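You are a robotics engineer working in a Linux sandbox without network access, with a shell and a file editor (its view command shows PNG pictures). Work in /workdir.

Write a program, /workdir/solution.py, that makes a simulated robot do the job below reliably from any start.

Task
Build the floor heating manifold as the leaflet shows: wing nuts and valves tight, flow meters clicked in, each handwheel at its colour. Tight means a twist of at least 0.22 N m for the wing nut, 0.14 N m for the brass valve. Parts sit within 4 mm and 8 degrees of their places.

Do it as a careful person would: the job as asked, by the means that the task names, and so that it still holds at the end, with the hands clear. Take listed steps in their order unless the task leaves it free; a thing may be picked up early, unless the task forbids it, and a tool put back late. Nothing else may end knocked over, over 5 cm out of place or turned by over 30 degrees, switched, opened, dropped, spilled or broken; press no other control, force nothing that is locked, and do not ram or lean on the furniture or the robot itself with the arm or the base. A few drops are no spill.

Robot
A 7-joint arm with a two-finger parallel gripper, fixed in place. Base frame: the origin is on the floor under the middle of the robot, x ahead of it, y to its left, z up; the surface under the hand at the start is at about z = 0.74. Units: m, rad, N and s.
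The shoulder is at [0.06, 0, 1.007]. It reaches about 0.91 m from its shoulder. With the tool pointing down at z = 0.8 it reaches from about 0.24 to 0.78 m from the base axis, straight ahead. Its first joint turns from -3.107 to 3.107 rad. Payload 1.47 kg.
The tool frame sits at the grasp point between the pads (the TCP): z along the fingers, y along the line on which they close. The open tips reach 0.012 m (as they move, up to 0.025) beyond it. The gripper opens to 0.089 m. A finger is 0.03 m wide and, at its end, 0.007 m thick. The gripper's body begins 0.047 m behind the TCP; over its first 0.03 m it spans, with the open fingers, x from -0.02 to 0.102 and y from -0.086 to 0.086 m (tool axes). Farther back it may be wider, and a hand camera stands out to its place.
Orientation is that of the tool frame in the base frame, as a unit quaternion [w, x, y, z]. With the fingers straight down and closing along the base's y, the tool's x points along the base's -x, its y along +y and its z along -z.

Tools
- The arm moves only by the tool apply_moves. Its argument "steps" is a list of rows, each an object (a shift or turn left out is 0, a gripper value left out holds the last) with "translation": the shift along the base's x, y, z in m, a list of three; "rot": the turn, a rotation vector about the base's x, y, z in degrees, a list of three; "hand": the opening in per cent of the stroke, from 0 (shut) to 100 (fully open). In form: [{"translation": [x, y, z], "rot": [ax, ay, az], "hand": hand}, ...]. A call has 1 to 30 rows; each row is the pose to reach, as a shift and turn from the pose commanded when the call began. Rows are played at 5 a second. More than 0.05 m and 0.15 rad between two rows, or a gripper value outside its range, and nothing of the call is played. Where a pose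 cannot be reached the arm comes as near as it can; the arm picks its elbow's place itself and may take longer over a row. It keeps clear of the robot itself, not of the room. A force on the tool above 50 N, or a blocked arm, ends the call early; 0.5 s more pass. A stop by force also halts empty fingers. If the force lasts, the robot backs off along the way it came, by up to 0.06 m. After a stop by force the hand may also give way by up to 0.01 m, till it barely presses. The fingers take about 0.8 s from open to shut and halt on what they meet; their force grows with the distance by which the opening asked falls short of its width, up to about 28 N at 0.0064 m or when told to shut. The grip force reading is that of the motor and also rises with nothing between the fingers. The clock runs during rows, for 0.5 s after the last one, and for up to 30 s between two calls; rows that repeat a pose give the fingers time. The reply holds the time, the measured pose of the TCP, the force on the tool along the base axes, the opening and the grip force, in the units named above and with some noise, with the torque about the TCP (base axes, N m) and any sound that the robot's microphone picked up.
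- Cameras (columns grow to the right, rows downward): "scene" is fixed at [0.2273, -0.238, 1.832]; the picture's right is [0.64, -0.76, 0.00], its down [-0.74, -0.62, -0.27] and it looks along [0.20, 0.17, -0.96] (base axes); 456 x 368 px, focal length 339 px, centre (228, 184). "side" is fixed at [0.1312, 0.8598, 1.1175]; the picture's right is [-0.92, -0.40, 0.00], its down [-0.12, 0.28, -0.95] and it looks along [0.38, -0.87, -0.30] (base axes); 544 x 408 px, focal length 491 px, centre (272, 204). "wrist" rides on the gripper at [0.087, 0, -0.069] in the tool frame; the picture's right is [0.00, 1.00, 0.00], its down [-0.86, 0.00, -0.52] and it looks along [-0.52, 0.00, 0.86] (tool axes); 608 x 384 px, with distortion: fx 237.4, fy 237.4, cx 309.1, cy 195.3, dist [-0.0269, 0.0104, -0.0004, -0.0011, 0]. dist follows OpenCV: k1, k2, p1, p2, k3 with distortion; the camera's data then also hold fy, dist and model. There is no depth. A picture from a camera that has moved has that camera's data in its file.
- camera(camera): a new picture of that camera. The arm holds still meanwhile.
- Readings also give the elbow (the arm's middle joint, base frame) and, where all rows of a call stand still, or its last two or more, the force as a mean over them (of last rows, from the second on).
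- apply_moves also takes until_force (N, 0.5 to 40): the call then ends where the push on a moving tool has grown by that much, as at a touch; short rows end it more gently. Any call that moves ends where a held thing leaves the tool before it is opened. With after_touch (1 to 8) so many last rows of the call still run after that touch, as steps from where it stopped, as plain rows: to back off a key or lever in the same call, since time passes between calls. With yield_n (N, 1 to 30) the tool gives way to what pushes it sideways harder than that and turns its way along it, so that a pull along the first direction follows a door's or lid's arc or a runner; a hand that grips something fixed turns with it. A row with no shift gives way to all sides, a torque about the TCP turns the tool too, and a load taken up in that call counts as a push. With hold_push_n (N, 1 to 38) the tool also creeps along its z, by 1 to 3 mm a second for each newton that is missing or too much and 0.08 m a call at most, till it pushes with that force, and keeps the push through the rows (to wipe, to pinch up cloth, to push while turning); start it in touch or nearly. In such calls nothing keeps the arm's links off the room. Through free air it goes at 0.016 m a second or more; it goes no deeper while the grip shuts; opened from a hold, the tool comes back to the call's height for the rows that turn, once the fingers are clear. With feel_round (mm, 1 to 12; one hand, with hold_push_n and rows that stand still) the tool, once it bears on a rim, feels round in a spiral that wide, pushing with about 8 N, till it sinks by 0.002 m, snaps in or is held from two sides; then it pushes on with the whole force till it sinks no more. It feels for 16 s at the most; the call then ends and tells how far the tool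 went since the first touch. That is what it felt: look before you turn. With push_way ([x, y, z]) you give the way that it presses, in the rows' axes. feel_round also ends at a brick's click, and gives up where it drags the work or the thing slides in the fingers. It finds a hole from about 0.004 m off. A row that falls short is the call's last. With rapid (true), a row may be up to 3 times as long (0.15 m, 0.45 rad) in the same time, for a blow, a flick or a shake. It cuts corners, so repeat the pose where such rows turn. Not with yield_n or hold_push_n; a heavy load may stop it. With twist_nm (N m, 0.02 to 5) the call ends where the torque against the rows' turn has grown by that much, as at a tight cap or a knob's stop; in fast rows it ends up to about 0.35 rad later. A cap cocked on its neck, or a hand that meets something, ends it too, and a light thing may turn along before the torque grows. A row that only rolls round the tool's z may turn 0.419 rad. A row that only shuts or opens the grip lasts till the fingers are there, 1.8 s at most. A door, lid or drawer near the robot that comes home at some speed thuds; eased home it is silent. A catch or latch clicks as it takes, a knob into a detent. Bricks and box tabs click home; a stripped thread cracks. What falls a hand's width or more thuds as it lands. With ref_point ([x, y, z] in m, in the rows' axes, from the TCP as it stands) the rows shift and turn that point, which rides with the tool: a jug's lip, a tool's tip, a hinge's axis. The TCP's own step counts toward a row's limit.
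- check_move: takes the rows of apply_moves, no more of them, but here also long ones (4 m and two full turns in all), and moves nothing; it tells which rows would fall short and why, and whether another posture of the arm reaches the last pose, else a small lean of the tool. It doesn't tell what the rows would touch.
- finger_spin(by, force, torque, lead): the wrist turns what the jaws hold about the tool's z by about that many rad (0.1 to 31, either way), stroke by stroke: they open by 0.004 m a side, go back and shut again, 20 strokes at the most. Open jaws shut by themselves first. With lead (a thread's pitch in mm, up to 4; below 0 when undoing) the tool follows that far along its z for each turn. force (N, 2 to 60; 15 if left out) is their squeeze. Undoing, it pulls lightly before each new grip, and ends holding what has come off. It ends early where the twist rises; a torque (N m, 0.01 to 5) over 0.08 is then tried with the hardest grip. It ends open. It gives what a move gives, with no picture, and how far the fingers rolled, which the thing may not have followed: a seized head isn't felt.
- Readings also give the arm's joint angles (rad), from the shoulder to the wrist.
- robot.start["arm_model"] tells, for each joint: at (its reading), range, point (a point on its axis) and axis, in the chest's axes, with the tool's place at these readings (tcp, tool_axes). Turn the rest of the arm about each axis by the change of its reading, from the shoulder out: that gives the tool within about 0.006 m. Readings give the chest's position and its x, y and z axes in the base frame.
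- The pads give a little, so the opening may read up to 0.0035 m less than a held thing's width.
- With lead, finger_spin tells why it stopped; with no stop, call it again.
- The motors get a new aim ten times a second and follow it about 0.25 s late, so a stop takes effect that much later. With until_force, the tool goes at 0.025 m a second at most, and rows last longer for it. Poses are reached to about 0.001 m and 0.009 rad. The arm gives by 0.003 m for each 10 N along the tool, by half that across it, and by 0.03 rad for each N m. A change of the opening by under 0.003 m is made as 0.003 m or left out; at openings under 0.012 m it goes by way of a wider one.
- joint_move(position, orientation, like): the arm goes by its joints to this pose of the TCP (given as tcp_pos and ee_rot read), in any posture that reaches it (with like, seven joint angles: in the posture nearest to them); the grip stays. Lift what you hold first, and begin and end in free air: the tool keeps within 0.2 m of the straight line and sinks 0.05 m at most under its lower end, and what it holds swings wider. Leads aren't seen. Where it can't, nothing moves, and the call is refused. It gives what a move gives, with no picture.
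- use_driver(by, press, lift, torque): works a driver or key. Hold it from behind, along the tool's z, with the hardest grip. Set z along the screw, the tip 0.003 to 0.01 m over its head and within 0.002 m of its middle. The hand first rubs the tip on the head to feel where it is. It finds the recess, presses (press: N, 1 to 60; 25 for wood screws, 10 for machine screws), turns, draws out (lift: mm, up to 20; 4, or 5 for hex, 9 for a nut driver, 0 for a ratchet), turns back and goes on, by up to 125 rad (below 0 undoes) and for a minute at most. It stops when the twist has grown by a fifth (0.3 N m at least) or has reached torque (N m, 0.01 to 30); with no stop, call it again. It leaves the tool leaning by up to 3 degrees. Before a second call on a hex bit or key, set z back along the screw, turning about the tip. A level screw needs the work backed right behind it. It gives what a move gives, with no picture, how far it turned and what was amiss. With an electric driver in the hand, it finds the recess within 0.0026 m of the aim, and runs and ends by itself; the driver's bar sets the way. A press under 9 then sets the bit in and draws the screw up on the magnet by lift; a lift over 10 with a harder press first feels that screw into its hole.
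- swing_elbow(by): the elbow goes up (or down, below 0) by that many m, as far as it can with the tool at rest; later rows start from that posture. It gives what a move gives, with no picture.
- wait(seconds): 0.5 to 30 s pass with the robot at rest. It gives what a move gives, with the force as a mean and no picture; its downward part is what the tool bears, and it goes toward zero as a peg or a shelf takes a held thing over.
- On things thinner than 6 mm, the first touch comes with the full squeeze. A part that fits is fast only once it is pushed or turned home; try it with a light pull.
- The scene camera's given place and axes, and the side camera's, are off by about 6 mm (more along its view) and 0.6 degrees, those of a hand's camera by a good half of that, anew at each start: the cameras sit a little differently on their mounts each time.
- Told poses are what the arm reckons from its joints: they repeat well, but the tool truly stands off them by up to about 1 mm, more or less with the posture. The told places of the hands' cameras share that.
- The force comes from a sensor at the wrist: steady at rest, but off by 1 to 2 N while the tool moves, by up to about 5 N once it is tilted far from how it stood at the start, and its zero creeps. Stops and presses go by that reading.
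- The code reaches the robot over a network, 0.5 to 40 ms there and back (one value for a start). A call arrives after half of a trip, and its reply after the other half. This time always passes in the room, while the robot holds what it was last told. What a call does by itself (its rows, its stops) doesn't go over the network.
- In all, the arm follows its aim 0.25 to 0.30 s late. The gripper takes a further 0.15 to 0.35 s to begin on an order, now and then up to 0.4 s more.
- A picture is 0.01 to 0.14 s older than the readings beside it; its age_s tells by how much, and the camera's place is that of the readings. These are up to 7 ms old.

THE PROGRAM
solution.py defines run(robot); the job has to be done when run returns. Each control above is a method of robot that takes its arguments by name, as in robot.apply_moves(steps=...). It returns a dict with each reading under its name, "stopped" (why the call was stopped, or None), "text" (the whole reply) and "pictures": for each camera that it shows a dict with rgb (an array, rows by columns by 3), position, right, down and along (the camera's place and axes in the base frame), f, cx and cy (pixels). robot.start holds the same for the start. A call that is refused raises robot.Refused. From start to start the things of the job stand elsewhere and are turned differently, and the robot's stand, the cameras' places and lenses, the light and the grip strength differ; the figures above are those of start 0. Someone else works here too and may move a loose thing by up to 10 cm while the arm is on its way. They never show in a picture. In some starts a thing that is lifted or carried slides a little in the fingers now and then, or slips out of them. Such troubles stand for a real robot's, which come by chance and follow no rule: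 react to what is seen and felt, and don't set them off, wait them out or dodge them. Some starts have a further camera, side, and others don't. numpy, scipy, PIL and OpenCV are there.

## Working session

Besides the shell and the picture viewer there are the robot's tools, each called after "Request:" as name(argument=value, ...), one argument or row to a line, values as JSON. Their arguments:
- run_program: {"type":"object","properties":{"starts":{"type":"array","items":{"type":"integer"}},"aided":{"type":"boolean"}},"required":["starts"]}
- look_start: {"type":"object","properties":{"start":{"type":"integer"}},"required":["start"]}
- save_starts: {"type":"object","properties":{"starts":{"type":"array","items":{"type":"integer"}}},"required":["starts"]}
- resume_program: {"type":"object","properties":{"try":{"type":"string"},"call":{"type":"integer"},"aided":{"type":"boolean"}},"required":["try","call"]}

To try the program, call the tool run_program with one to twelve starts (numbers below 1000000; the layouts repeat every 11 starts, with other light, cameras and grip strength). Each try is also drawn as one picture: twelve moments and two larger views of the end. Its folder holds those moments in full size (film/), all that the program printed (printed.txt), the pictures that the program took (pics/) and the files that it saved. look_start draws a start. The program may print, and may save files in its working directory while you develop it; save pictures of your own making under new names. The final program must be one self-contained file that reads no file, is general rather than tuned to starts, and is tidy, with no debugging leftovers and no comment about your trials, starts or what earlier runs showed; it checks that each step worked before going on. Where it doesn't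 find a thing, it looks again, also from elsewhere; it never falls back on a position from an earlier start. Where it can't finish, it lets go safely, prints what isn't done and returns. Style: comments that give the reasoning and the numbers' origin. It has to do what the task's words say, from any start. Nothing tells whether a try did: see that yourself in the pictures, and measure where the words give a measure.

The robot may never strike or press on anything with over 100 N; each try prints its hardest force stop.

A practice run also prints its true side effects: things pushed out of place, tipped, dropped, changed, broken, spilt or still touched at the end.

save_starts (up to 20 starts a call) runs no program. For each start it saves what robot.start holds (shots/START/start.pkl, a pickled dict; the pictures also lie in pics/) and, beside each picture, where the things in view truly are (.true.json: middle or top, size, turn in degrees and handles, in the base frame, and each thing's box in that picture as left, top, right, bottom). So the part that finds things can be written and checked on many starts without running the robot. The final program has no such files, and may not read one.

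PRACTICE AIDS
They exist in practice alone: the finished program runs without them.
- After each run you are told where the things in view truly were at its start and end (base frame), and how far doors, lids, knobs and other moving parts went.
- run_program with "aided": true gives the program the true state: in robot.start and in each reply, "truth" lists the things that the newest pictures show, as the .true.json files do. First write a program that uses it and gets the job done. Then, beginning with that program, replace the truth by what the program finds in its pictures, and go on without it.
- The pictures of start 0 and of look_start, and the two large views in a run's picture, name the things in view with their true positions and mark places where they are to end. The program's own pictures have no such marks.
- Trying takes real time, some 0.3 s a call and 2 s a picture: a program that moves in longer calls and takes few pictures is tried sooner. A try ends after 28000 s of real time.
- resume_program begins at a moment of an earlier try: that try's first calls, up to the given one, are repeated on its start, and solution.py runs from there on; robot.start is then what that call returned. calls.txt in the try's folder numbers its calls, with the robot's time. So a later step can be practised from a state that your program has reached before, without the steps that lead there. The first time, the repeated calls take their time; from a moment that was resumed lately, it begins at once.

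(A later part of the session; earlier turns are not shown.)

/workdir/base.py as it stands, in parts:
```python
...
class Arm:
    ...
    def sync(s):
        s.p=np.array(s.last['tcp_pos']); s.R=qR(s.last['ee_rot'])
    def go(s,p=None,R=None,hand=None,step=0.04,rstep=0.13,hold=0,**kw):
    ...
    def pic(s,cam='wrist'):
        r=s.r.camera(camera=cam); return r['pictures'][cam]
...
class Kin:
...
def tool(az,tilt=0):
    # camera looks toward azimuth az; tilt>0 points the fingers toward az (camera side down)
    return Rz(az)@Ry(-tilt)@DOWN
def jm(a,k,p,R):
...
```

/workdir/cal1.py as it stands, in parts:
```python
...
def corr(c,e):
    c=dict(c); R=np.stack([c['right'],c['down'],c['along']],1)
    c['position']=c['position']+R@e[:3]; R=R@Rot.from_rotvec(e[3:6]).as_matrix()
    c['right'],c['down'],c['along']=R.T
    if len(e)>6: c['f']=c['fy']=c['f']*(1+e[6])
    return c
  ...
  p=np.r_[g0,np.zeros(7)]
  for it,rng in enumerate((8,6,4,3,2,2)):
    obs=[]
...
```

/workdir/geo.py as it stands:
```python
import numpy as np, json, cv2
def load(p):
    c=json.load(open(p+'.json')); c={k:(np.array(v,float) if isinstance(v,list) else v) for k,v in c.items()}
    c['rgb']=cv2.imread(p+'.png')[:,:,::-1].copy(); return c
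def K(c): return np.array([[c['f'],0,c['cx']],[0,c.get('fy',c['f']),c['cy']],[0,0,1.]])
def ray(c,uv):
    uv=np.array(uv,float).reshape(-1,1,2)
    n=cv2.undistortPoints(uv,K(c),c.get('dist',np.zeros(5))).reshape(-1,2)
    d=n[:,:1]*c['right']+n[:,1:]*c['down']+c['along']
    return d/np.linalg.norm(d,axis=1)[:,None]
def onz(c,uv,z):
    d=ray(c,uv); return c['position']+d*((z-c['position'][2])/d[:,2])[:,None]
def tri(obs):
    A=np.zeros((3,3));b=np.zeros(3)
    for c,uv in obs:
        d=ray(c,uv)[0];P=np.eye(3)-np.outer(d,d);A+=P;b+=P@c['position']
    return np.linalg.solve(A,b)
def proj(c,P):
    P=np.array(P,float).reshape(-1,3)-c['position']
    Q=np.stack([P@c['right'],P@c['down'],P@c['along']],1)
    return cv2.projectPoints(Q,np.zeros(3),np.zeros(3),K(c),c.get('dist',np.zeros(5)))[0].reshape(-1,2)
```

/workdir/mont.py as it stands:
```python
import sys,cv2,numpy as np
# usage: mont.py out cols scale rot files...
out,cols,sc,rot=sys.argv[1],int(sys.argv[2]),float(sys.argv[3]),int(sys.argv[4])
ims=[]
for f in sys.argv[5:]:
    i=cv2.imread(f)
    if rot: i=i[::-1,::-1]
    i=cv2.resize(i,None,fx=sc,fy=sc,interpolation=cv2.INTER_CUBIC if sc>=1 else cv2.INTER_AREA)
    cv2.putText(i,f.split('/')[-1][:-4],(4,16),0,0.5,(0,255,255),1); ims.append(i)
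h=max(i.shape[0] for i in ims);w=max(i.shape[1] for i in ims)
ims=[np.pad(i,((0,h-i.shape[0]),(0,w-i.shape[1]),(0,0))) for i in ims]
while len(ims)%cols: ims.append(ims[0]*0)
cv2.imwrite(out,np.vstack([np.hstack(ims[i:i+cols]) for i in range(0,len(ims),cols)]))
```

Request:
run_program(
  starts=[0],
)

```text
start 0: the program ran to its end; ended at 138 s after 99 calls; force stops 0; side effects: none; picture: runs/004_start0/film.png
truly, at the start (base frame, m): blue return bar middle [0.506, 0.29, 0.762], turned 3.0 degrees; red supply bar middle [0.475, 0.394, 0.762], turned -7.0 degrees; clamp strap middle [0.284, 0.1, 0.747], turned -15.0 degrees; clamp strap middle [0.265, -0.299, 0.747], turned -165.0 degrees; yellow handwheel middle [0.432, -0.374, 0.751], turned -159.0 degrees; green handwheel middle [0.344, -0.171, 0.751], turned -70.0 degrees; orange handwheel middle [0.364, -0.453, 0.751], turned -133.0 degrees; purple handwheel middle [0.418, -0.239, 0.751], turned 17.0 degrees; wing nut middle [0.331, -0.078, 0.748], turned -165.0 degrees; wing nut middle [0.347, -0.299, 0.748], turned -7.0 degrees; brass valve middle [0.462, -0.194, 0.751], turned 147.0 degrees; flow meter middle [0.641, -0.147, 0.752], turned -41.0 degrees; brass valve middle [0.5, -0.257, 0.768], turned -90.0 degrees; flow meter middle [0.56, -0.257, 0.777], turned -90.0 degrees; brass valve middle [0.5, -0.311, 0.768], turned -90.0 degrees; flow meter middle [0.74, -0.225, 0.752], turned -7.0 degrees
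truly, at the end (base frame, m): blue return bar middle [0.506, 0.29, 0.762], turned 3.0 degrees; red supply bar middle [0.475, 0.394, 0.762], turned -7.0 degrees; clamp strap middle [0.284, 0.1, 0.747], turned -15.0 degrees; clamp strap middle [0.265, -0.299, 0.747], turned -165.0 degrees; yellow handwheel middle [0.432, -0.374, 0.751], turned -159.0 degrees; green handwheel middle [0.344, -0.171, 0.751], turned -70.0 degrees; orange handwheel middle [0.364, -0.453, 0.751], turned -133.0 degrees; purple handwheel middle [0.418, -0.239, 0.751], turned 17.0 degrees; wing nut middle [0.331, -0.078, 0.748], turned -165.0 degrees; wing nut middle [0.347, -0.299, 0.748], turned -7.0 degrees; brass valve middle [0.462, -0.194, 0.751], turned 147.0 degrees; flow meter middle [0.641, -0.147, 0.752], turned -41.0 degrees; brass valve middle [0.5, -0.257, 0.768], turned -90.0 degrees; flow meter middle [0.56, -0.257, 0.777], turned -90.0 degrees; brass valve middle [0.5, -0.311, 0.768], turned -90.0 degrees; flow meter middle [0.74, -0.225, 0.752], turned -7.0 degrees
  0.0001] None
pic [0.5, 0.29, 0.78] 0 -31 0.2
jm 6.1s [ 0.61 -0.01 -0.    2.23  0.19  0.84  2.06] [ 0.63 -0.01 -0.02  2.23  0.19  0.83  2.05] [ 0.     -0.0002  0.0004] None
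pic [0.43, 0.29, 0.77] 90 10 0.15
jm 1.5s [ 0.46  0.4  -0.    1.68  0.19  1.    1.93] [ 0.46  0.4  -0.01  1.68  0.19  1.    1.93] [ 0.0003  0.0001 -0.0004] None
pic [0.58, 0.29, 0.77] 90 10 0.15
jm 3.6s [ 0.86  0.43  0.    1.59 -0.12  1.26 -0.66] [ 0.83  0.42  0.04  1.6  -0.13  1.25 -0.66] [ 0.0003 -0.0004  0.    ] None
pic [0.44, 0.39, 0.77] -90 10 0.17
jm 4.0s [-0.02  0.94 -0.    0.8  -0.41  1.75  2.26] [-0.    0.94 -0.04  0.8  -0.38  1.75  2.25] [-0.0001  0.0001 -0.0006] None
pic [0.641, -0.147, 0.75] 49 -31 0.135
jm 1.6s [-0.22  0.5  -0.    1.5   0.    1.14  2.06] [-0.24  0.5   0.02  1.5  -0.01  1.14  2.07] [-0.0001 -0.0001 -0.001 ] None
pic [0.641, -0.147, 0.75] 49 0 0.135
jm 1.4s [-0.14  0.16  0.    2.02 -0.51  1.26  2.25] [-0.11  0.16 -0.02  2.02 -0.51  1.26  2.24] [-0.0003  0.0002  0.0003] None
pic [0.462, -0.194, 0.75] 57 -31 0.135
jm 1.4s [-0.52 -0.32  0.    2.61 -0.74  0.78  1.69] [-0.52 -0.32 -0.    2.61 -0.74  0.78  1.69] [-0.0001  0.0002  0.0002] None
pic [0.347, -0.299, 0.75] 83 -31 0.125
jm 5.0s [-0.78 -0.16 -0.    2.39 -0.19  0.81 -2.1 ] [-0.72 -0.16 -0.06  2.39 -0.2   0.82 -2.09] [ 0.0001  0.0003 -0.0005] None
pic [0.347, -0.299, 0.75] -97 10 0.125
jm 4.0s [-0.84 -0.07 -0.    2.25  0.15  1.09  0.77] [-0.81 -0.07 -0.03  2.24  0.14  1.09  0.78] [0.0002 0.0002 0.    ] None
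pic [0.347, -0.299, 0.75] 83 10 0.125
jm 4.8s [-0.45  0.16  0.    2.1  -0.21  0.56 -2.64] [-0.5   0.16  0.05  2.11 -0.23  0.55 -2.63] [ 0.      0.0001 -0.0001] None
pic [0.56, -0.257, 0.79] -45 20 0.135
jm 6.2s [-0.63  0.03 -0.    2.25  0.36  0.61  2.24] [-0.48  0.03 -0.16  2.24  0.37  0.62  2.23] [-0.0003  0.0002 -0.0001] None
pic [0.5, -0.28, 0.78] 0 20 0.15
jm 6.0s [-0.92 -0.41 -0.    2.62 -0.15  0.79 -2.39] [-0.84 -0.41 -0.08  2.62 -0.19  0.79 -2.36] [ 0.0003  0.0002 -0.0005] None
pic [0.265, -0.299, 0.75] -90 10 0.15
jm 5.4s [ 0.65 -0.78  0.    2.82 -0.19  1.13  1.78] [ 0.61 -0.78  0.04  2.83 -0.16  1.12  1.75] [-0.0001  0.      0.0001] None
pic [0.284, 0.1, 0.75] 120 -10 0.15
would fall short: row 1 (row 1: the arm is stretched; short by 0.294 m and 0.0 rad; no clear posture reaches the last pose from here)
jm 2.3s [-0.72 -0.03 -0.    2.13  0.    1.04  2.42] [-0.67 -0.03 -0.05  2.13 -0.    1.05  2.42] [-0.0003 -0.0003  0.0005] None
60 0.0528 0.0
40 0.036 0.0
27 0.024 0.0
15 0.0129 0.0
0 0.0 22.5
```

```bash
cd /workdir; head -40 runs/004_start0/printed.txt | cut -c1-200; ls runs/004_start0/pics/*wrist.png | xargs -n1 basename | tr '\n' ' '; P=runs/004_start0/pics; python3 mont.py v/a.png 4 0.75 1 $(ls $P/*wrist.png | tail -n +2)
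```

```text
jm 6.1s [ 0.01 -0.23  0.    2.42  0.    0.95  2.1 ] [-0.01 -0.23  0.02  2.43  0.    0.94  2.1 ] [ 0.0001 -0.0001 -0.0001] None
pic [0.465, 0.04, 0.75] 60 0 0.25
jm 1.9s [ 0.01 -0.09 -0.    2.28 -0.    0.95  1.06] [ 0.06 -0.08 -0.05  2.28 -0.    0.96  1.06] [-0.0001 -0.     -0.0002] None
pic [0.465, 0.04, 0.75] 120 0 0.25
jm 1.4s [ 0.13 -0.39  0.    2.68 -0.21  0.52  0.48] [ 0.16 -0.39 -0.02  2.68 -0.22  0.53  0.48] [-0.0001  0.0004  0.    ] None
pic [0.465, 0.04, 0.75] 170 -20 0.25
jm 3.4s [ 0.2  -0.2  -0.    2.4  -0.    0.94 -1.9 ] [ 0.25 -0.2  -0.05  2.4  -0.01  0.95 -1.88] [-0.0001  0.0005 -0.0001] None
pic [0.465, 0.04, 0.75] -60 0 0.25
jm 1.9s [ 0.18 -0.07  0.    2.26  0.    0.95 -0.87] [ 0.17 -0.06  0.01  2.26  0.    0.95 -0.87] [-0.0005 -0.0002  0.0001] None
pic [0.465, 0.04, 0.75] -120 0 0.25
no ik [0.465, 0.04, 0.75] 0 0
no ik [0.465, 0.04, 0.75] 0 -31
t: 22.9
tcp_pos: [0.4862, 0.0764, 0.8951]
ee_rot: [0.001, 0.865, 0.502, -0.001]
contact_force: [-0.1, -0.1, 0.5]
wrist_torque: [0.0, -0.01, 0.01]
opening: 0.0888
grasp_force: 0.0
joint angles: [0.171, -0.028, 0.007, 2.292, 0.0, 0.878, -0.873]
elbow: [0.1039, 0.008, 1.3008]
joints allow a turn about the tool's z of: [3.84, -2.094]
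chest position: [0.0002, -0.0001, 1.0071]
chest axes: [[1.0, 0.0, -0.0001], [0.0, 1.0, 0.0], [0.0001, 0.0, 1.0]]
jm 3.5s [ 0.27 -0.09 -0.    2.31  0.33  0.88  1.63] [ 0.13 -0.08  0.13  2.3   0.34  0.89  1.62] [0.     0.     0.0001] None
pic [0.47, 0.165, 0.79] 90 15 0.15
jm 4.2s [-0.07 -0.13  0.    2.34 -0.33  0.93 -1.45] [-0.04 -0.13 -0.02  2.34 -0.33  0.94 -1.44] [ 0.0001 -0.      0.    ] None
pic [0.47, -0.085, 0.79] -90 15 0.15
jm 2.4s [ 0.44  0.84  0.    0.94  0.23  1.85 -2.69] [ 0.42  0.84  0.05  0.94  0.2   1.85 -2.68] [-0.0003  0.0004  0.0001] None
pic [0.5, 0.29, 0.78] 0 -31 0.2
jm 6.1s [ 0.61 -0.01 -0.    2.23  0.19  0.84  2.06] [ 0.63 -0.01 -0.02  2.23  0.19  0.83  2.05] [ 0.     -0.0002  0.0004] None
pic [0.43, 0.29, 0.77] 90 10 0.15
jm 1.5s [ 0.46  0.4  -0.    1.68  0.19  1.    1.93] [ 0.46  0.4  -0.01  1.68  0.19  1.    1.93] [ 0.0003  0.0001 -0.0004] None
pic [0.58, 0.29, 0.77] 90 10 0.15
jm 3.6s [ 0.86  0.43  0.    1.59 -0.12  1.26 -0.66] [ 0.83  0.42  0.04  1.6  -0.13  1.25 -0.66] [ 0.0003 -0.0004  0.    ] None
pic [0.44, 0.39, 0.77] -90 10 0.17
jm 4.0s [-0.02  0.94 -0.    0.8  -0.41  1.75  2.26] [-0.    0.94 -0.04  0.8  -0.38  1.75  2.25] [-0.0001  0.0001 -0.0006] None
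pic [0.641, -0.147, 0.75] 49 -31 0.135
jm 1.6s [-0.22  0.5  -0.    1.5   0.    1.14  2.06] [-0.24  0.5   0.02  1.5  -0.01  1.14  2.07] [-0.0001 -0.0001 -0.001 ] None
pic [0.641, -0.147, 0.75] 49 0 0.135
000_wrist.png 005_wrist.png 009_wrist.png 014_wrist.png 019_wrist.png 023_wrist.png 028_wrist.png 034_wrist.png 038_wrist.png 044_wrist.png 049_wrist.png 054_wrist.png 059_wrist.png 064_wrist.png 068_wrist.png 073_wrist.png 078_wrist.png 083_wrist.png 088_wrist.png 093_wrist.png 098_wrist.png 103_wrist.png 109_wrist.png 111_wrist.png 113_wrist.png 115_wrist.png 118_wrist.png 
```

View /workdir/v/a.png

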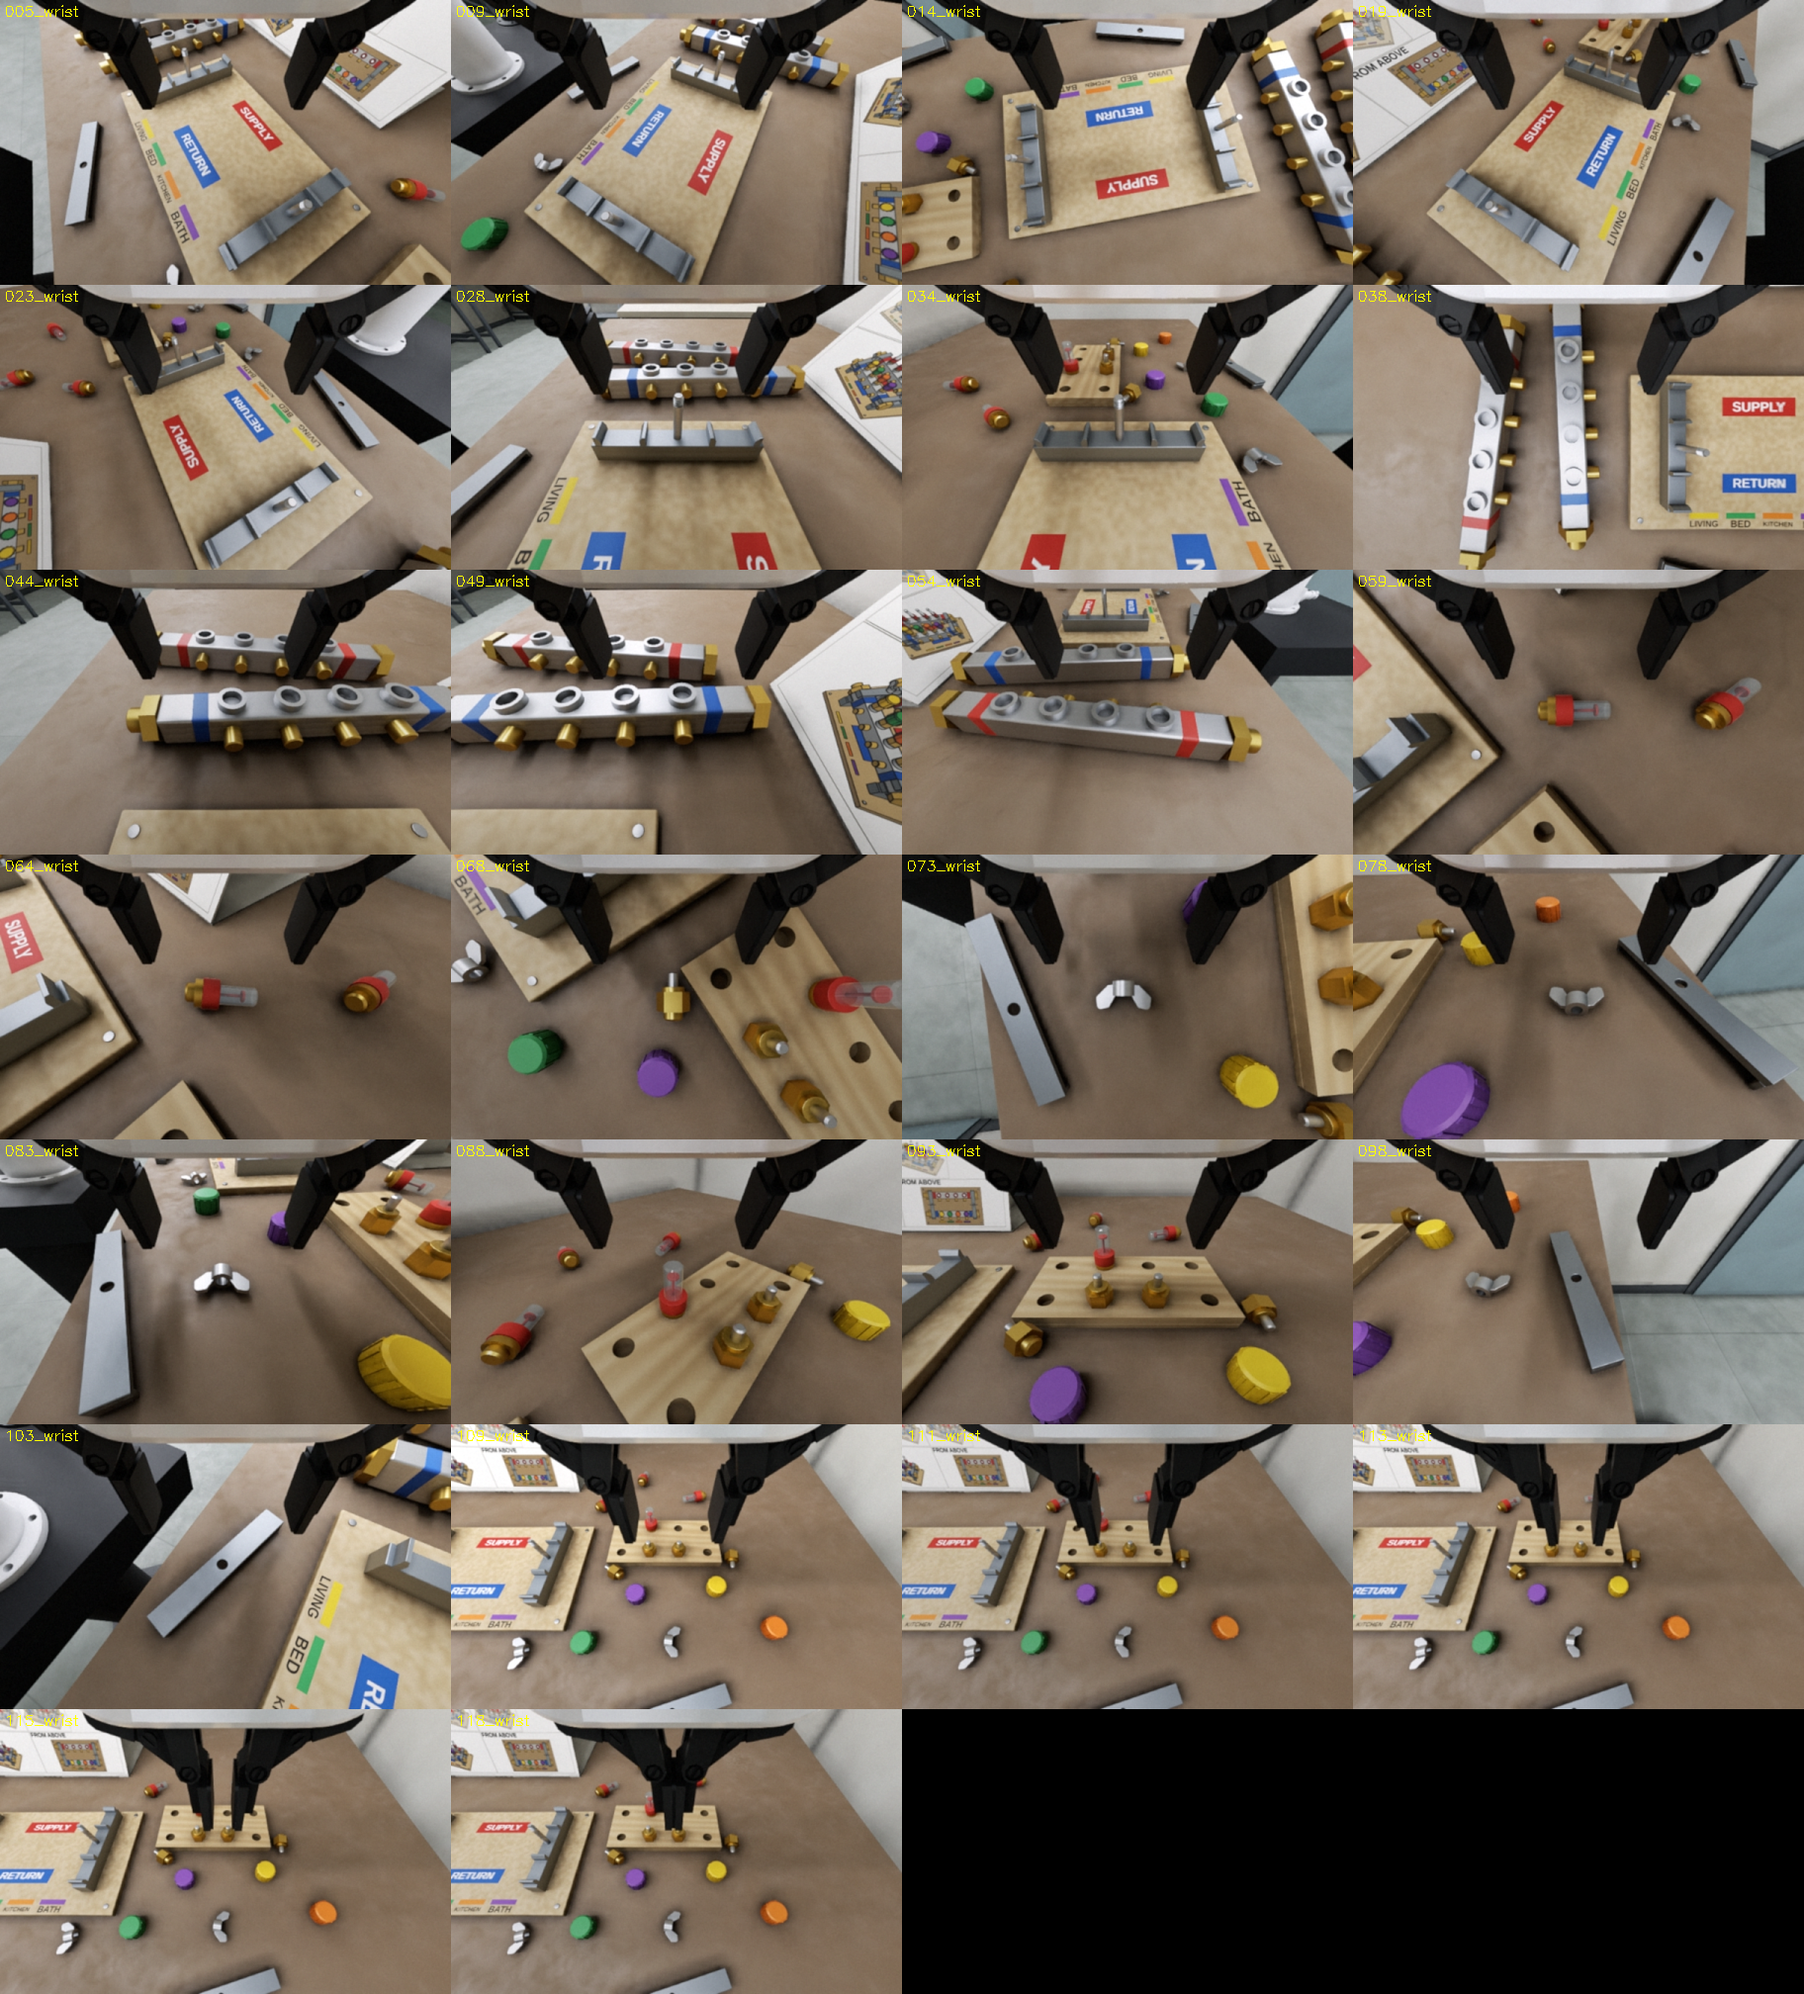

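```bash
cd /workdir; sed -i "s#^  cams=.*#  cams=[L(n) for n in (28,30,32,35,37,40,43,46,55)]+[load('shots/0/pics/000_wrist')]+[load('runs/004_start0/pics/%03d_wrist'%n) for n in (5,9,14,19,23,28,34,38,109)]#; s/(8,6,4,3,2,2)/(10,8,6,4,3,2,2)/" cal1.py; python3 cal1.py | tail -4
```

```text
5 [(159, 0.18), (159, 0.13), (164, 0.18), (58, 0.63), (64, 0.25), (102, 0.52), (119, 1.27), (125, 1.14), (105, 0.22), (168, 0.14), (166, 0.35), (167, 0.18), (163, 0.32), (169, 0.27), (163, 0.17), (47, 0.15), (52, 0.74), (145, 0.2), (108, 0.21)]
6 [(161, 0.18), (162, 0.14), (166, 0.18), (58, 0.62), (65, 0.24), (103, 0.52), (117, 1.28), (126, 1.14), (107, 0.23), (171, 0.15), (166, 0.35), (168, 0.18), (164, 0.32), (170, 0.26), (163, 0.16), (47, 0.18), (51, 0.69), (145, 0.2), (108, 0.21)]
{'x': np.float64(-0.05214), 'y': np.float64(0.03983), 'z': np.float64(0.75196), 'yaw': np.float64(0.00123), 'vr': np.float64(0.57866), 'vb': np.float64(0.47485), 'hw': np.float64(0.04965), 'hh': np.float64(0.01269), 'vl': np.float64(0.42936), 'pl': np.float64(0.0499), 'lw': np.float64(0.01977), 'lh': np.float64(0.00538)}
[ 4.90e-04 -5.40e-04 -7.32e-03 -5.99e-03  2.53e-03  1.36e-03  1.00e-05]
```

```bash
cd /workdir; cat > rect.py <<'EOF'
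from geo import *
from cal1 import corr
E0=np.array([4.9e-4,-5.4e-4,-7.32e-3,-5.99e-3,2.53e-3,1.36e-3])
def C(run,n,e=E0): return corr(load('runs/%s/pics/%03d_wrist'%(run,n)),e)
def rect(c,o,eu,ev,ur,vr,sc=10,g=5):
    u=np.arange(ur[0]*sc,ur[1]*sc)/sc; v=np.arange(vr[1]*sc,vr[0]*sc,-1)/sc
    U,V=np.meshgrid(u,v); X=np.array(o)+1e-3*(U[...,None]*np.array(eu)+V[...,None]*np.array(ev))
    P=X-c['position']; z=P@c['along']; x=P@c['right']/z; y=P@c['down']/z; r2=x*x+y*y; k1,k2,p1,p2,_=c['dist']; f=1+k1*r2+k2*r2*r2
    xd=x*f+2*p1*x*y+p2*(r2+2*x*x); yd=y*f+p1*(r2+2*y*y)+2*p2*x*y
    im=cv2.remap(c['rgb'][:,:,::-1],(xd*c['f']+c['cx']).astype('f4'),(yd*c['f']+c['cy']).astype('f4'),cv2.INTER_CUBIC)
    im=(255*(im/255.)**0.75).astype('u1')
    for a in range(int(np.ceil(ur[0]/g))*g,ur[1],g):
        for b in range(int(np.ceil(vr[0]/g))*g,vr[1],g):
            cv2.circle(im,(int((a-ur[0])*sc),int((vr[1]-b)*sc)),1,(255,255,0) if a and b else (255,0,255),-1)
        if a%(2*g)==0: cv2.putText(im,str(a),(int((a-ur[0])*sc)-8,12),0,0.4,(0,255,255),1)
    for b in range(int(np.ceil(vr[0]/g))*g,vr[1],g):
        if b%(2*g)==0: cv2.putText(im,str(b),(0,int((vr[1]-b)*sc)+4),0,0.4,(0,255,255),1)
    return im
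def stack(rows,out):
    R=[]
    for r in rows:
        h=max(i.shape[0] for i in r); R.append(np.hstack([np.pad(i,((0,h-i.shape[0]),(0,4),(0,0))) for i in r]))
    w=max(i.shape[1] for i in R); cv2.imwrite(out,np.vstack([np.pad(i,((0,4),(0,w-i.shape[1]),(0,0))) for i in R]))
def dirv(a,el=0): a=np.radians(a);el=np.radians(el); return np.array([np.cos(a)*np.cos(el),np.sin(a)*np.cos(el),np.sin(el)])
EOF
python3 -c "
from rect import *
R='004_start0';Z=[0,0,1]
a=rect(C(R,28),[0.4746,0.0398+0.125-0.010,0.74],[1,0,0],Z,(-85,85),(5,50),8)
a2=rect(C(R,28),[0.4746,0.0398+0.125,0.74],[1,0,0],Z,(-20,20),(25,90),8)
b=rect(C('003_start0',30),[0.4746,0.0398+0.125,0.77],[1,0,0],[0,1,0],(-115,100),(-18,50),8)
o=np.array([0.506,0.29,0.74]);e=dirv(3);n=dirv(93)
c=rect(C(R,38),o+[0,0,0.037],e,n,(-170,170),(-40,30),5)
d=rect(C(R,44),o-n*0.005,e,Z,(-170,30),(-15,65),8)
stack([[a,a2],[b],[c],[d]],'v/a.png')
"
```

```text
(no output)
```

View /workdir/v/a.png

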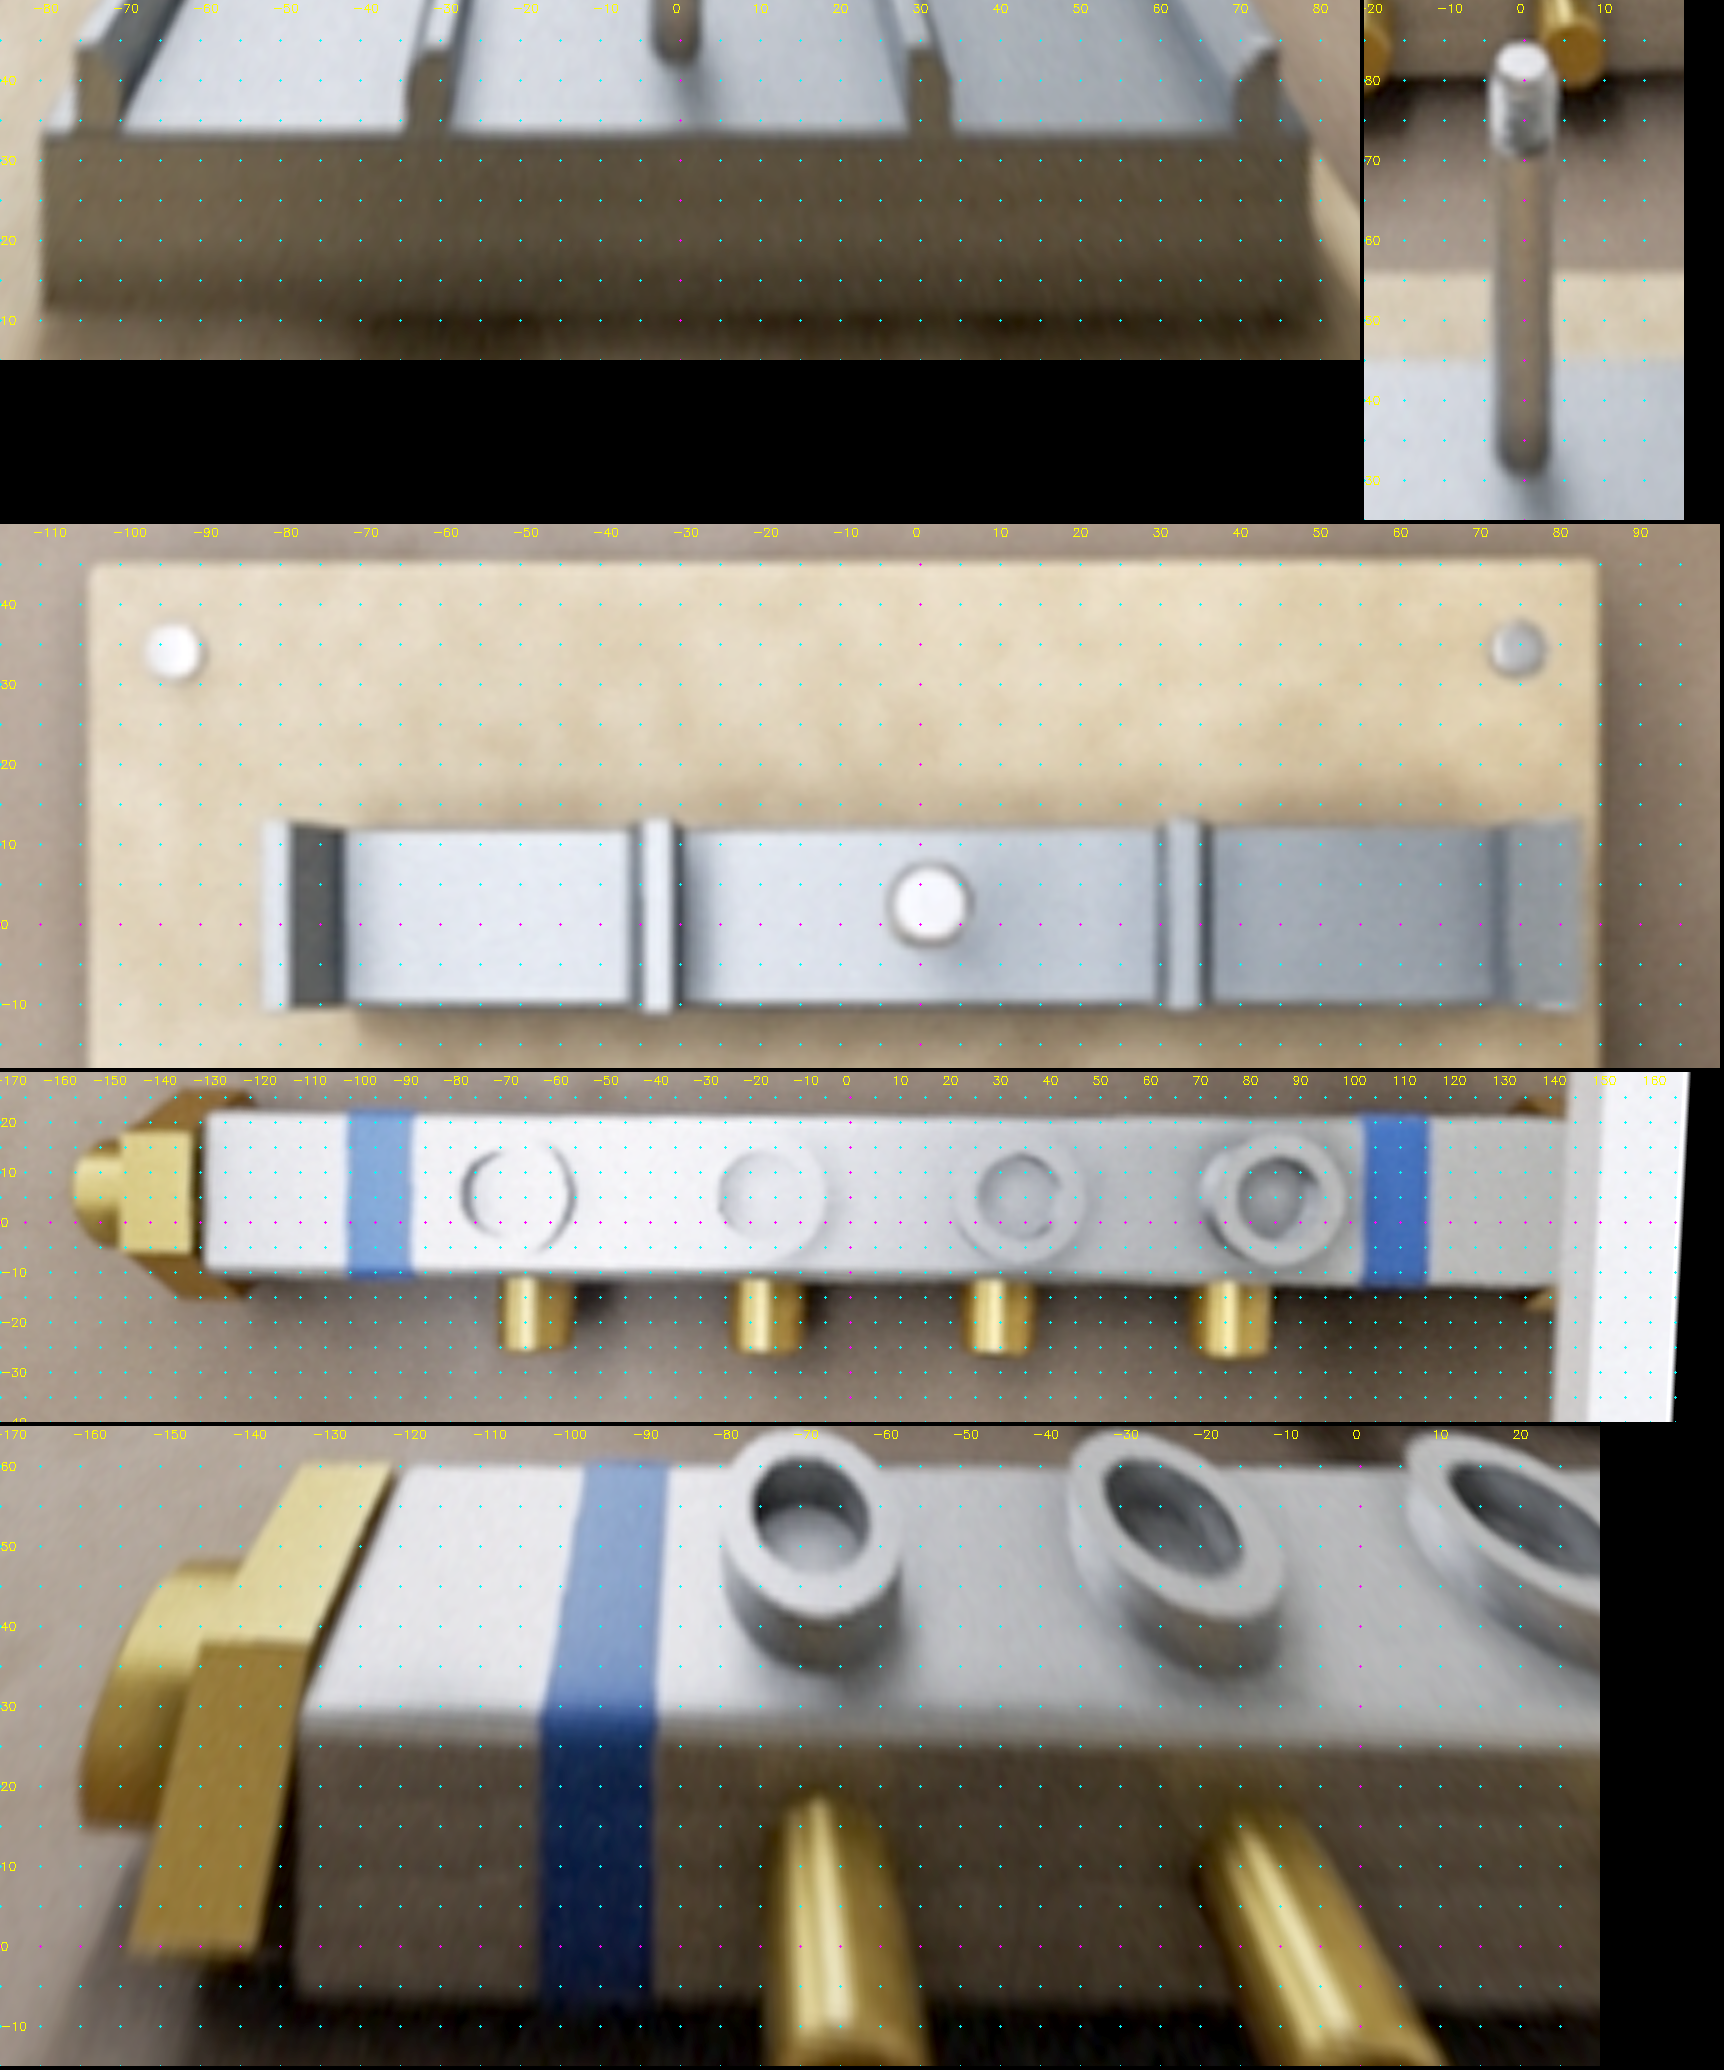

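```bash
cd /workdir; python3 -c "
from rect import *
R='004_start0';Z=[0,0,1]
m=rect(C(R,59),[0.641,-0.147,0.752],dirv(-41,-9),dirv(49),(-33,33),(-17,17),10)
v=rect(C(R,68),[0.462,-0.194,0.7515],dirv(147),dirv(237),(-24,24),(-17,17),10)
n=rect(C(R,73),[0.347,-0.299,0.748],dirv(-7),dirv(83),(-25,25),(-17,17),10)
n2=rect(C(R,78),[0.347,-0.299,0.748]+0.0105*dirv(83),dirv(173),Z,(-25,25),(-14,26),10)
ms=rect(C(R,88),[0.56,-0.257,0.74],dirv(-135),Z,(-18,18),(10,75),8)
vs=rect(C(R,93),[0.5,-0.257,0.74],dirv(-90),Z,(-18,18),(10,55),10)
rk=rect(C('003_start0',35),[0.53,-0.284,0.756],dirv(-90),dirv(0),(-115,115),(-60,60),4,10)
rk2=rect(C(R,93),[0.478,-0.284,0.74],dirv(-90),Z,(-115,-70),(-5,25),10)
st=rect(C(R,73),[0.265,-0.299,0.754],dirv(-75),dirv(15),(-80,80),(-15,15),8)
st2=rect(C(R,78),np.array([0.265,-0.299,0.74])+0.011*dirv(15),dirv(105),Z,(-80,80),(-3,18),8)
stack([[m,v,n],[n2,ms,vs,rk2],[rk],[st],[st2]],'v/a.png')
"
```

```text
(no output)
```

View /workdir/v/a.png

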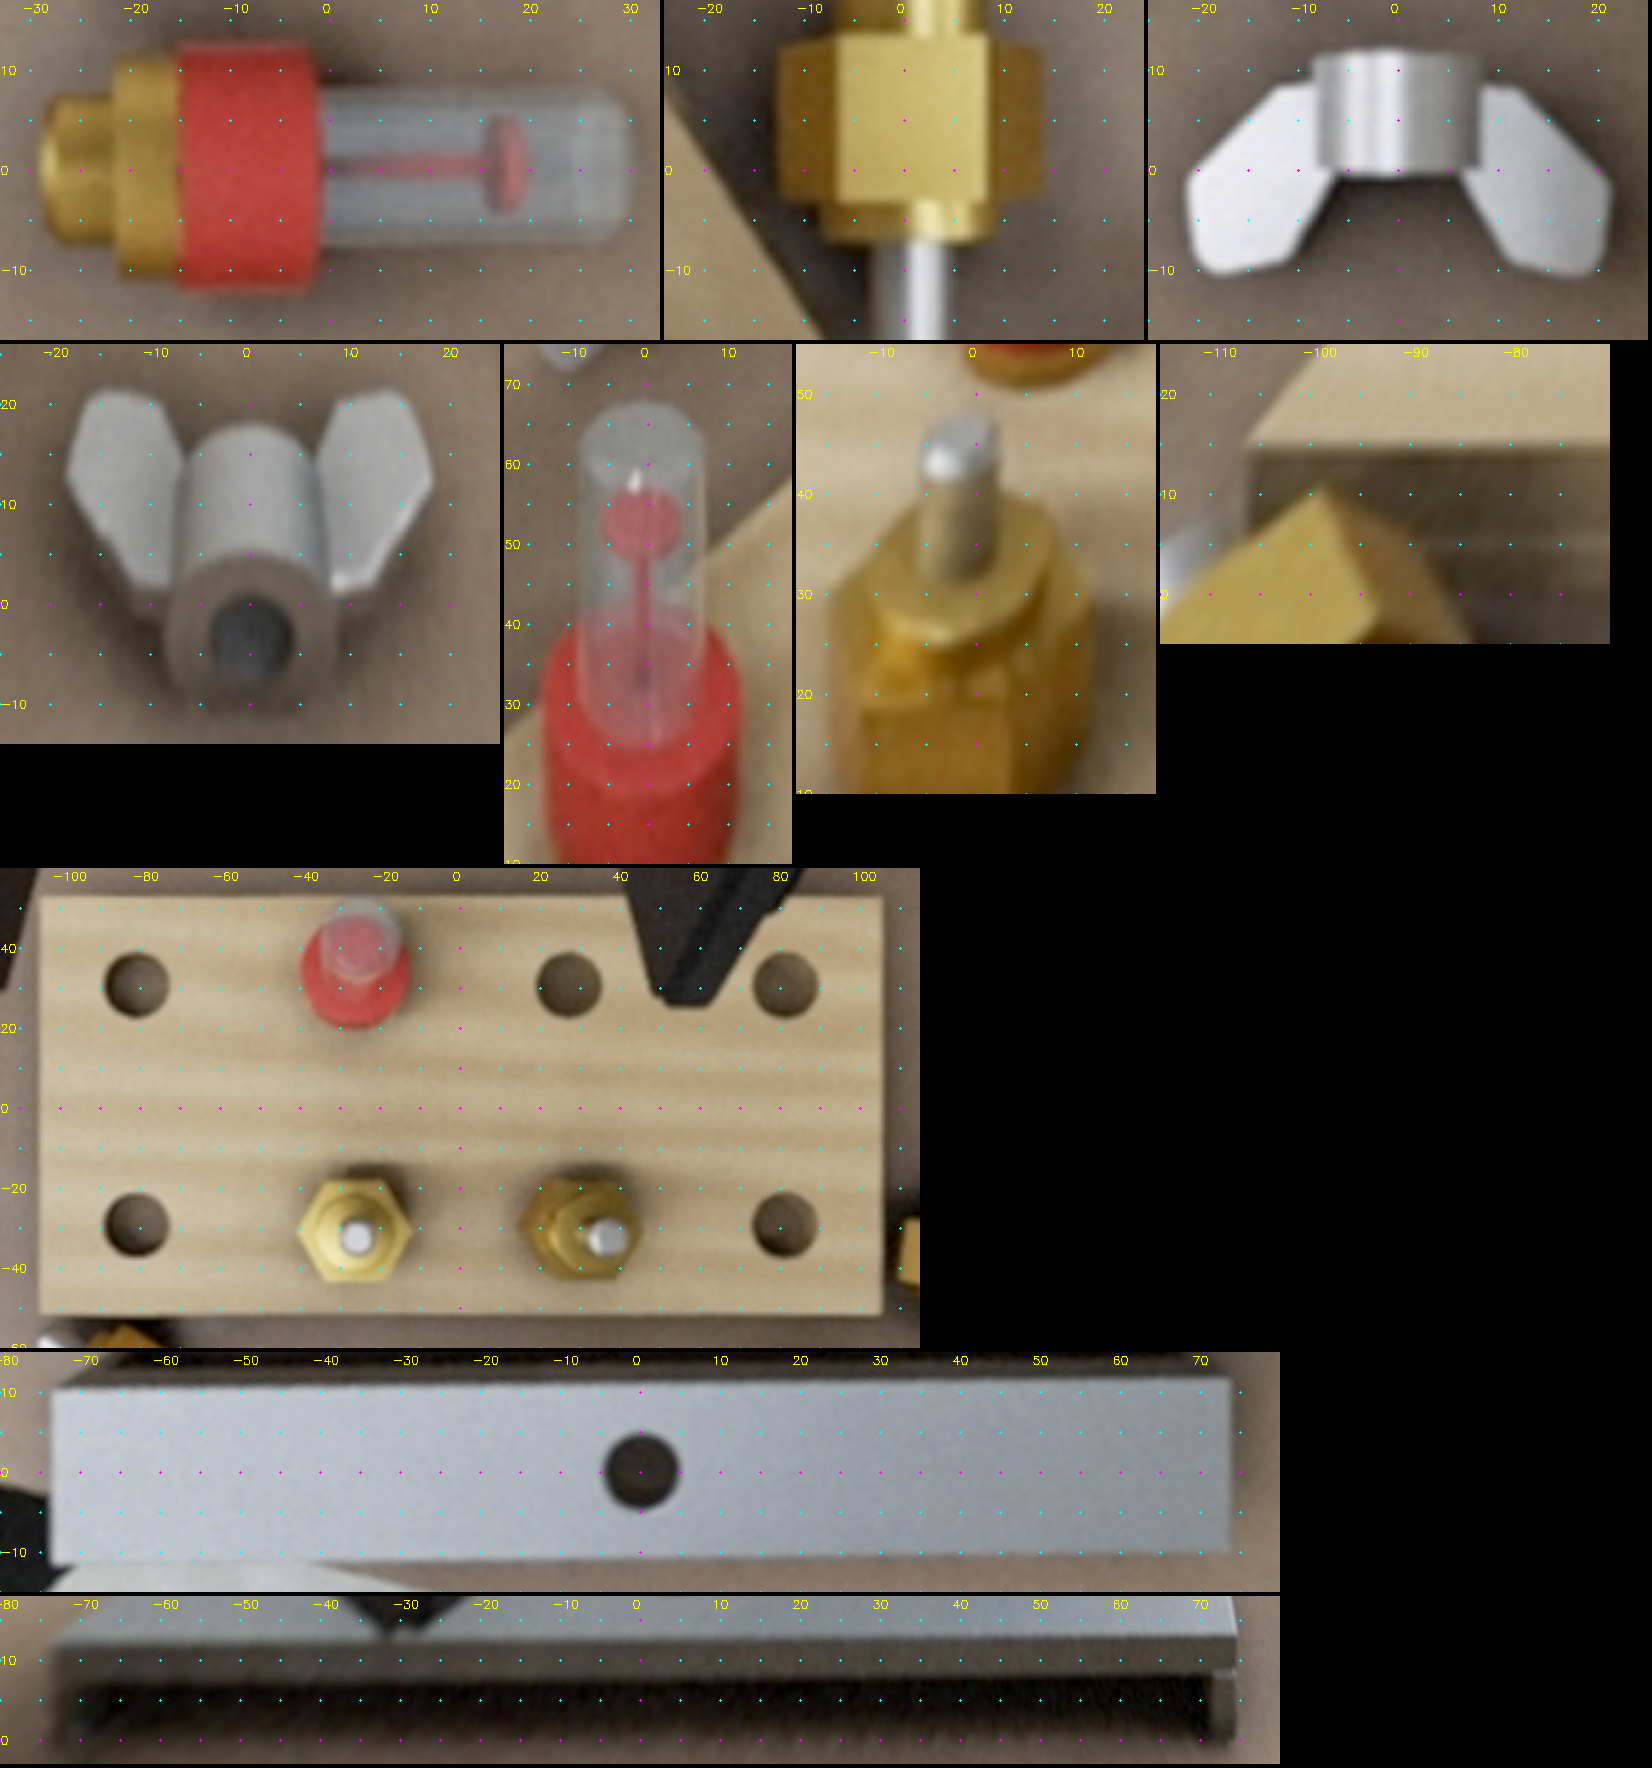

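```bash
cd /workdir; cat >> base.py <<'EOF'
def st(a,tag=''):
    l=a.last; print('%-10s t%.0f'%(tag,l['t']),l['tcp_pos'],'F',l['contact_force'],'T',l['wrist_torque'],'o',l['opening'],l['grasp_force'],'|',l['stopped'],'|',' / '.join(x for x in l['text'].split('\n') if x.split(':')[0] not in ('t','tcp_pos','ee_rot','contact_force','wrist_torque','opening','grasp_force','joint angles','elbow','chest position','chest axes',"joints allow a turn about the tool's z of")))
def rel(a,d=(0,0,0),rot=(0,0,0),n=1,hold=0,hand=None,**kw):
    rows=[dict(translation=[float(x)*i/n for x in d],rot=[float(x)*i/n for x in rot]) for i in range(1,n+1)]
    rows+=[dict(rows[-1]) for _ in range(hold)]
    if hand is not None:
        for r in rows: r['hand']=hand
    a.last=a.r.apply_moves(steps=rows,**kw); a.sync(); return a.last
def to(a,p,R=None,hand=None,step=0.03):
    a.sync(); a.go(p,R,hand=hand,step=step,hold=1); a.sync()
    if np.linalg.norm(a.p-p)>0.0004: a.go(p,R,hold=1); a.sync()
def pct(w): return 100*w/0.089
def pick(a,k,p,R,w,up=0.93):
    p=np.array(p); a.sync(); a.go([a.p[0],a.p[1],max(up,a.p[2])],hand=pct(w)); jm(a,k,[p[0],p[1],up],R)
    to(a,p-R[:,2]*0.04,R); to(a,p,R,step=0.01); st(a,'at'); rel(a,hand=0,hold=1); st(a,'grip'); rel(a,(0,0,0.03),n=3,hold=3); st(a,'lift'); a.pic(); a.go([a.p[0],a.p[1],up])
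def over(a,k,p,R,up=0.93):
    jm(a,k,[p[0],p[1],up],R); to(a,np.array(p),R); st(a,'over'); a.pic()
BC=np.array([0.4746,0.0398,0])
def bp(u,v,z): return BC+np.array([v+u*0.0012,-u+v*0.0012,z])
EOF
cat base.py > solution.py; cat >> solution.py <<'EOF'
def run(robot):
    a=Arm(robot);k=Kin(robot.start)
    for c,yaw,v in (((0.5122,0.2956),3,-0.052),((0.4821,0.3985),-7,0.052)):
        pick(a,k,[c[0],c[1],0.7595+0.0244-0.003],tool(yaw*D),0.06)
        over(a,k,bp(0,v,0.791+0.0214+0.02),tool(-90*D))
        rel(a,(0,0,-0.03),n=10,until_force=8); st(a,'down'); rel(a,hand=pct(0.055),hold=1); st(a,'open'); rel(a,(0,0,0.06),n=3); a.pic()
    for c,yaw,u in (((0.284,0.1),75,-0.125),((0.265,-0.2987),105,0.125)):
        pick(a,k,[c[0],c[1],0.746+0.025],tool(yaw*D),0.05)
        over(a,k,bp(u,0,0.805+0.025+0.022),tool(180*D))
        rel(a,(0,0,-0.03),n=10,until_force=5); st(a,'down'); rel(a,hand=pct(0.04),hold=1); st(a,'open'); rel(a,(0,0,0.04),n=3); a.pic()
    # meter
    pick(a,k,[0.5605,-0.2572,0.749+0.012+0.025],tool(-90*D),0.045)
    over(a,k,bp(-0.075,0.052,0.8165+0.037+0.005),tool(-90*D))
    rel(a,(0,0,-0.02),n=10,until_force=4); st(a,'down')
    rel(a,hold=10,hold_push_n=30); st(a,'push'); rel(a,(0,0,0.012),n=6,until_force=6); st(a,'pull');rel(a,hand=pct(0.04),hold=1); st(a,'open'); rel(a,(0,0,0.04),n=3); a.pic()
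    # valve
    pick(a,k,[0.5004,-0.2572,0.749+0.010+0.025],tool(-90*D),0.045)
    over(a,k,bp(-0.075,-0.052,0.8165+0.035+0.005),tool(-90*D))
    rel(a,(0,0,-0.02),n=10,until_force=4); st(a,'down')
    for i in range(3):
        a.last=robot.finger_spin(by=12,force=15,torque=0.2,lead=1.5); st(a,'spin'); print(a.last['joint angles'])
    rel(a,(0,0,0.04),n=3); a.pic()
    pick(a,k,[0.432,-0.374,0.746+0.025],tool(-90*D),0.05)
    over(a,k,bp(-0.075,-0.052,0.848+0.031+0.005),tool(-90*D))
    rel(a,(0,0,-0.03),n=10,until_force=4); st(a,'down')
    rel(a,hold=10,hold_push_n=30); st(a,'push'); rel(a,(0,0,0.012),n=6,until_force=6); st(a,'pull');rel(a,hand=pct(0.045),hold=1); st(a,'open'); rel(a,(0,0,0.04),n=3); a.pic()
EOF
```

```text
(no output)
```

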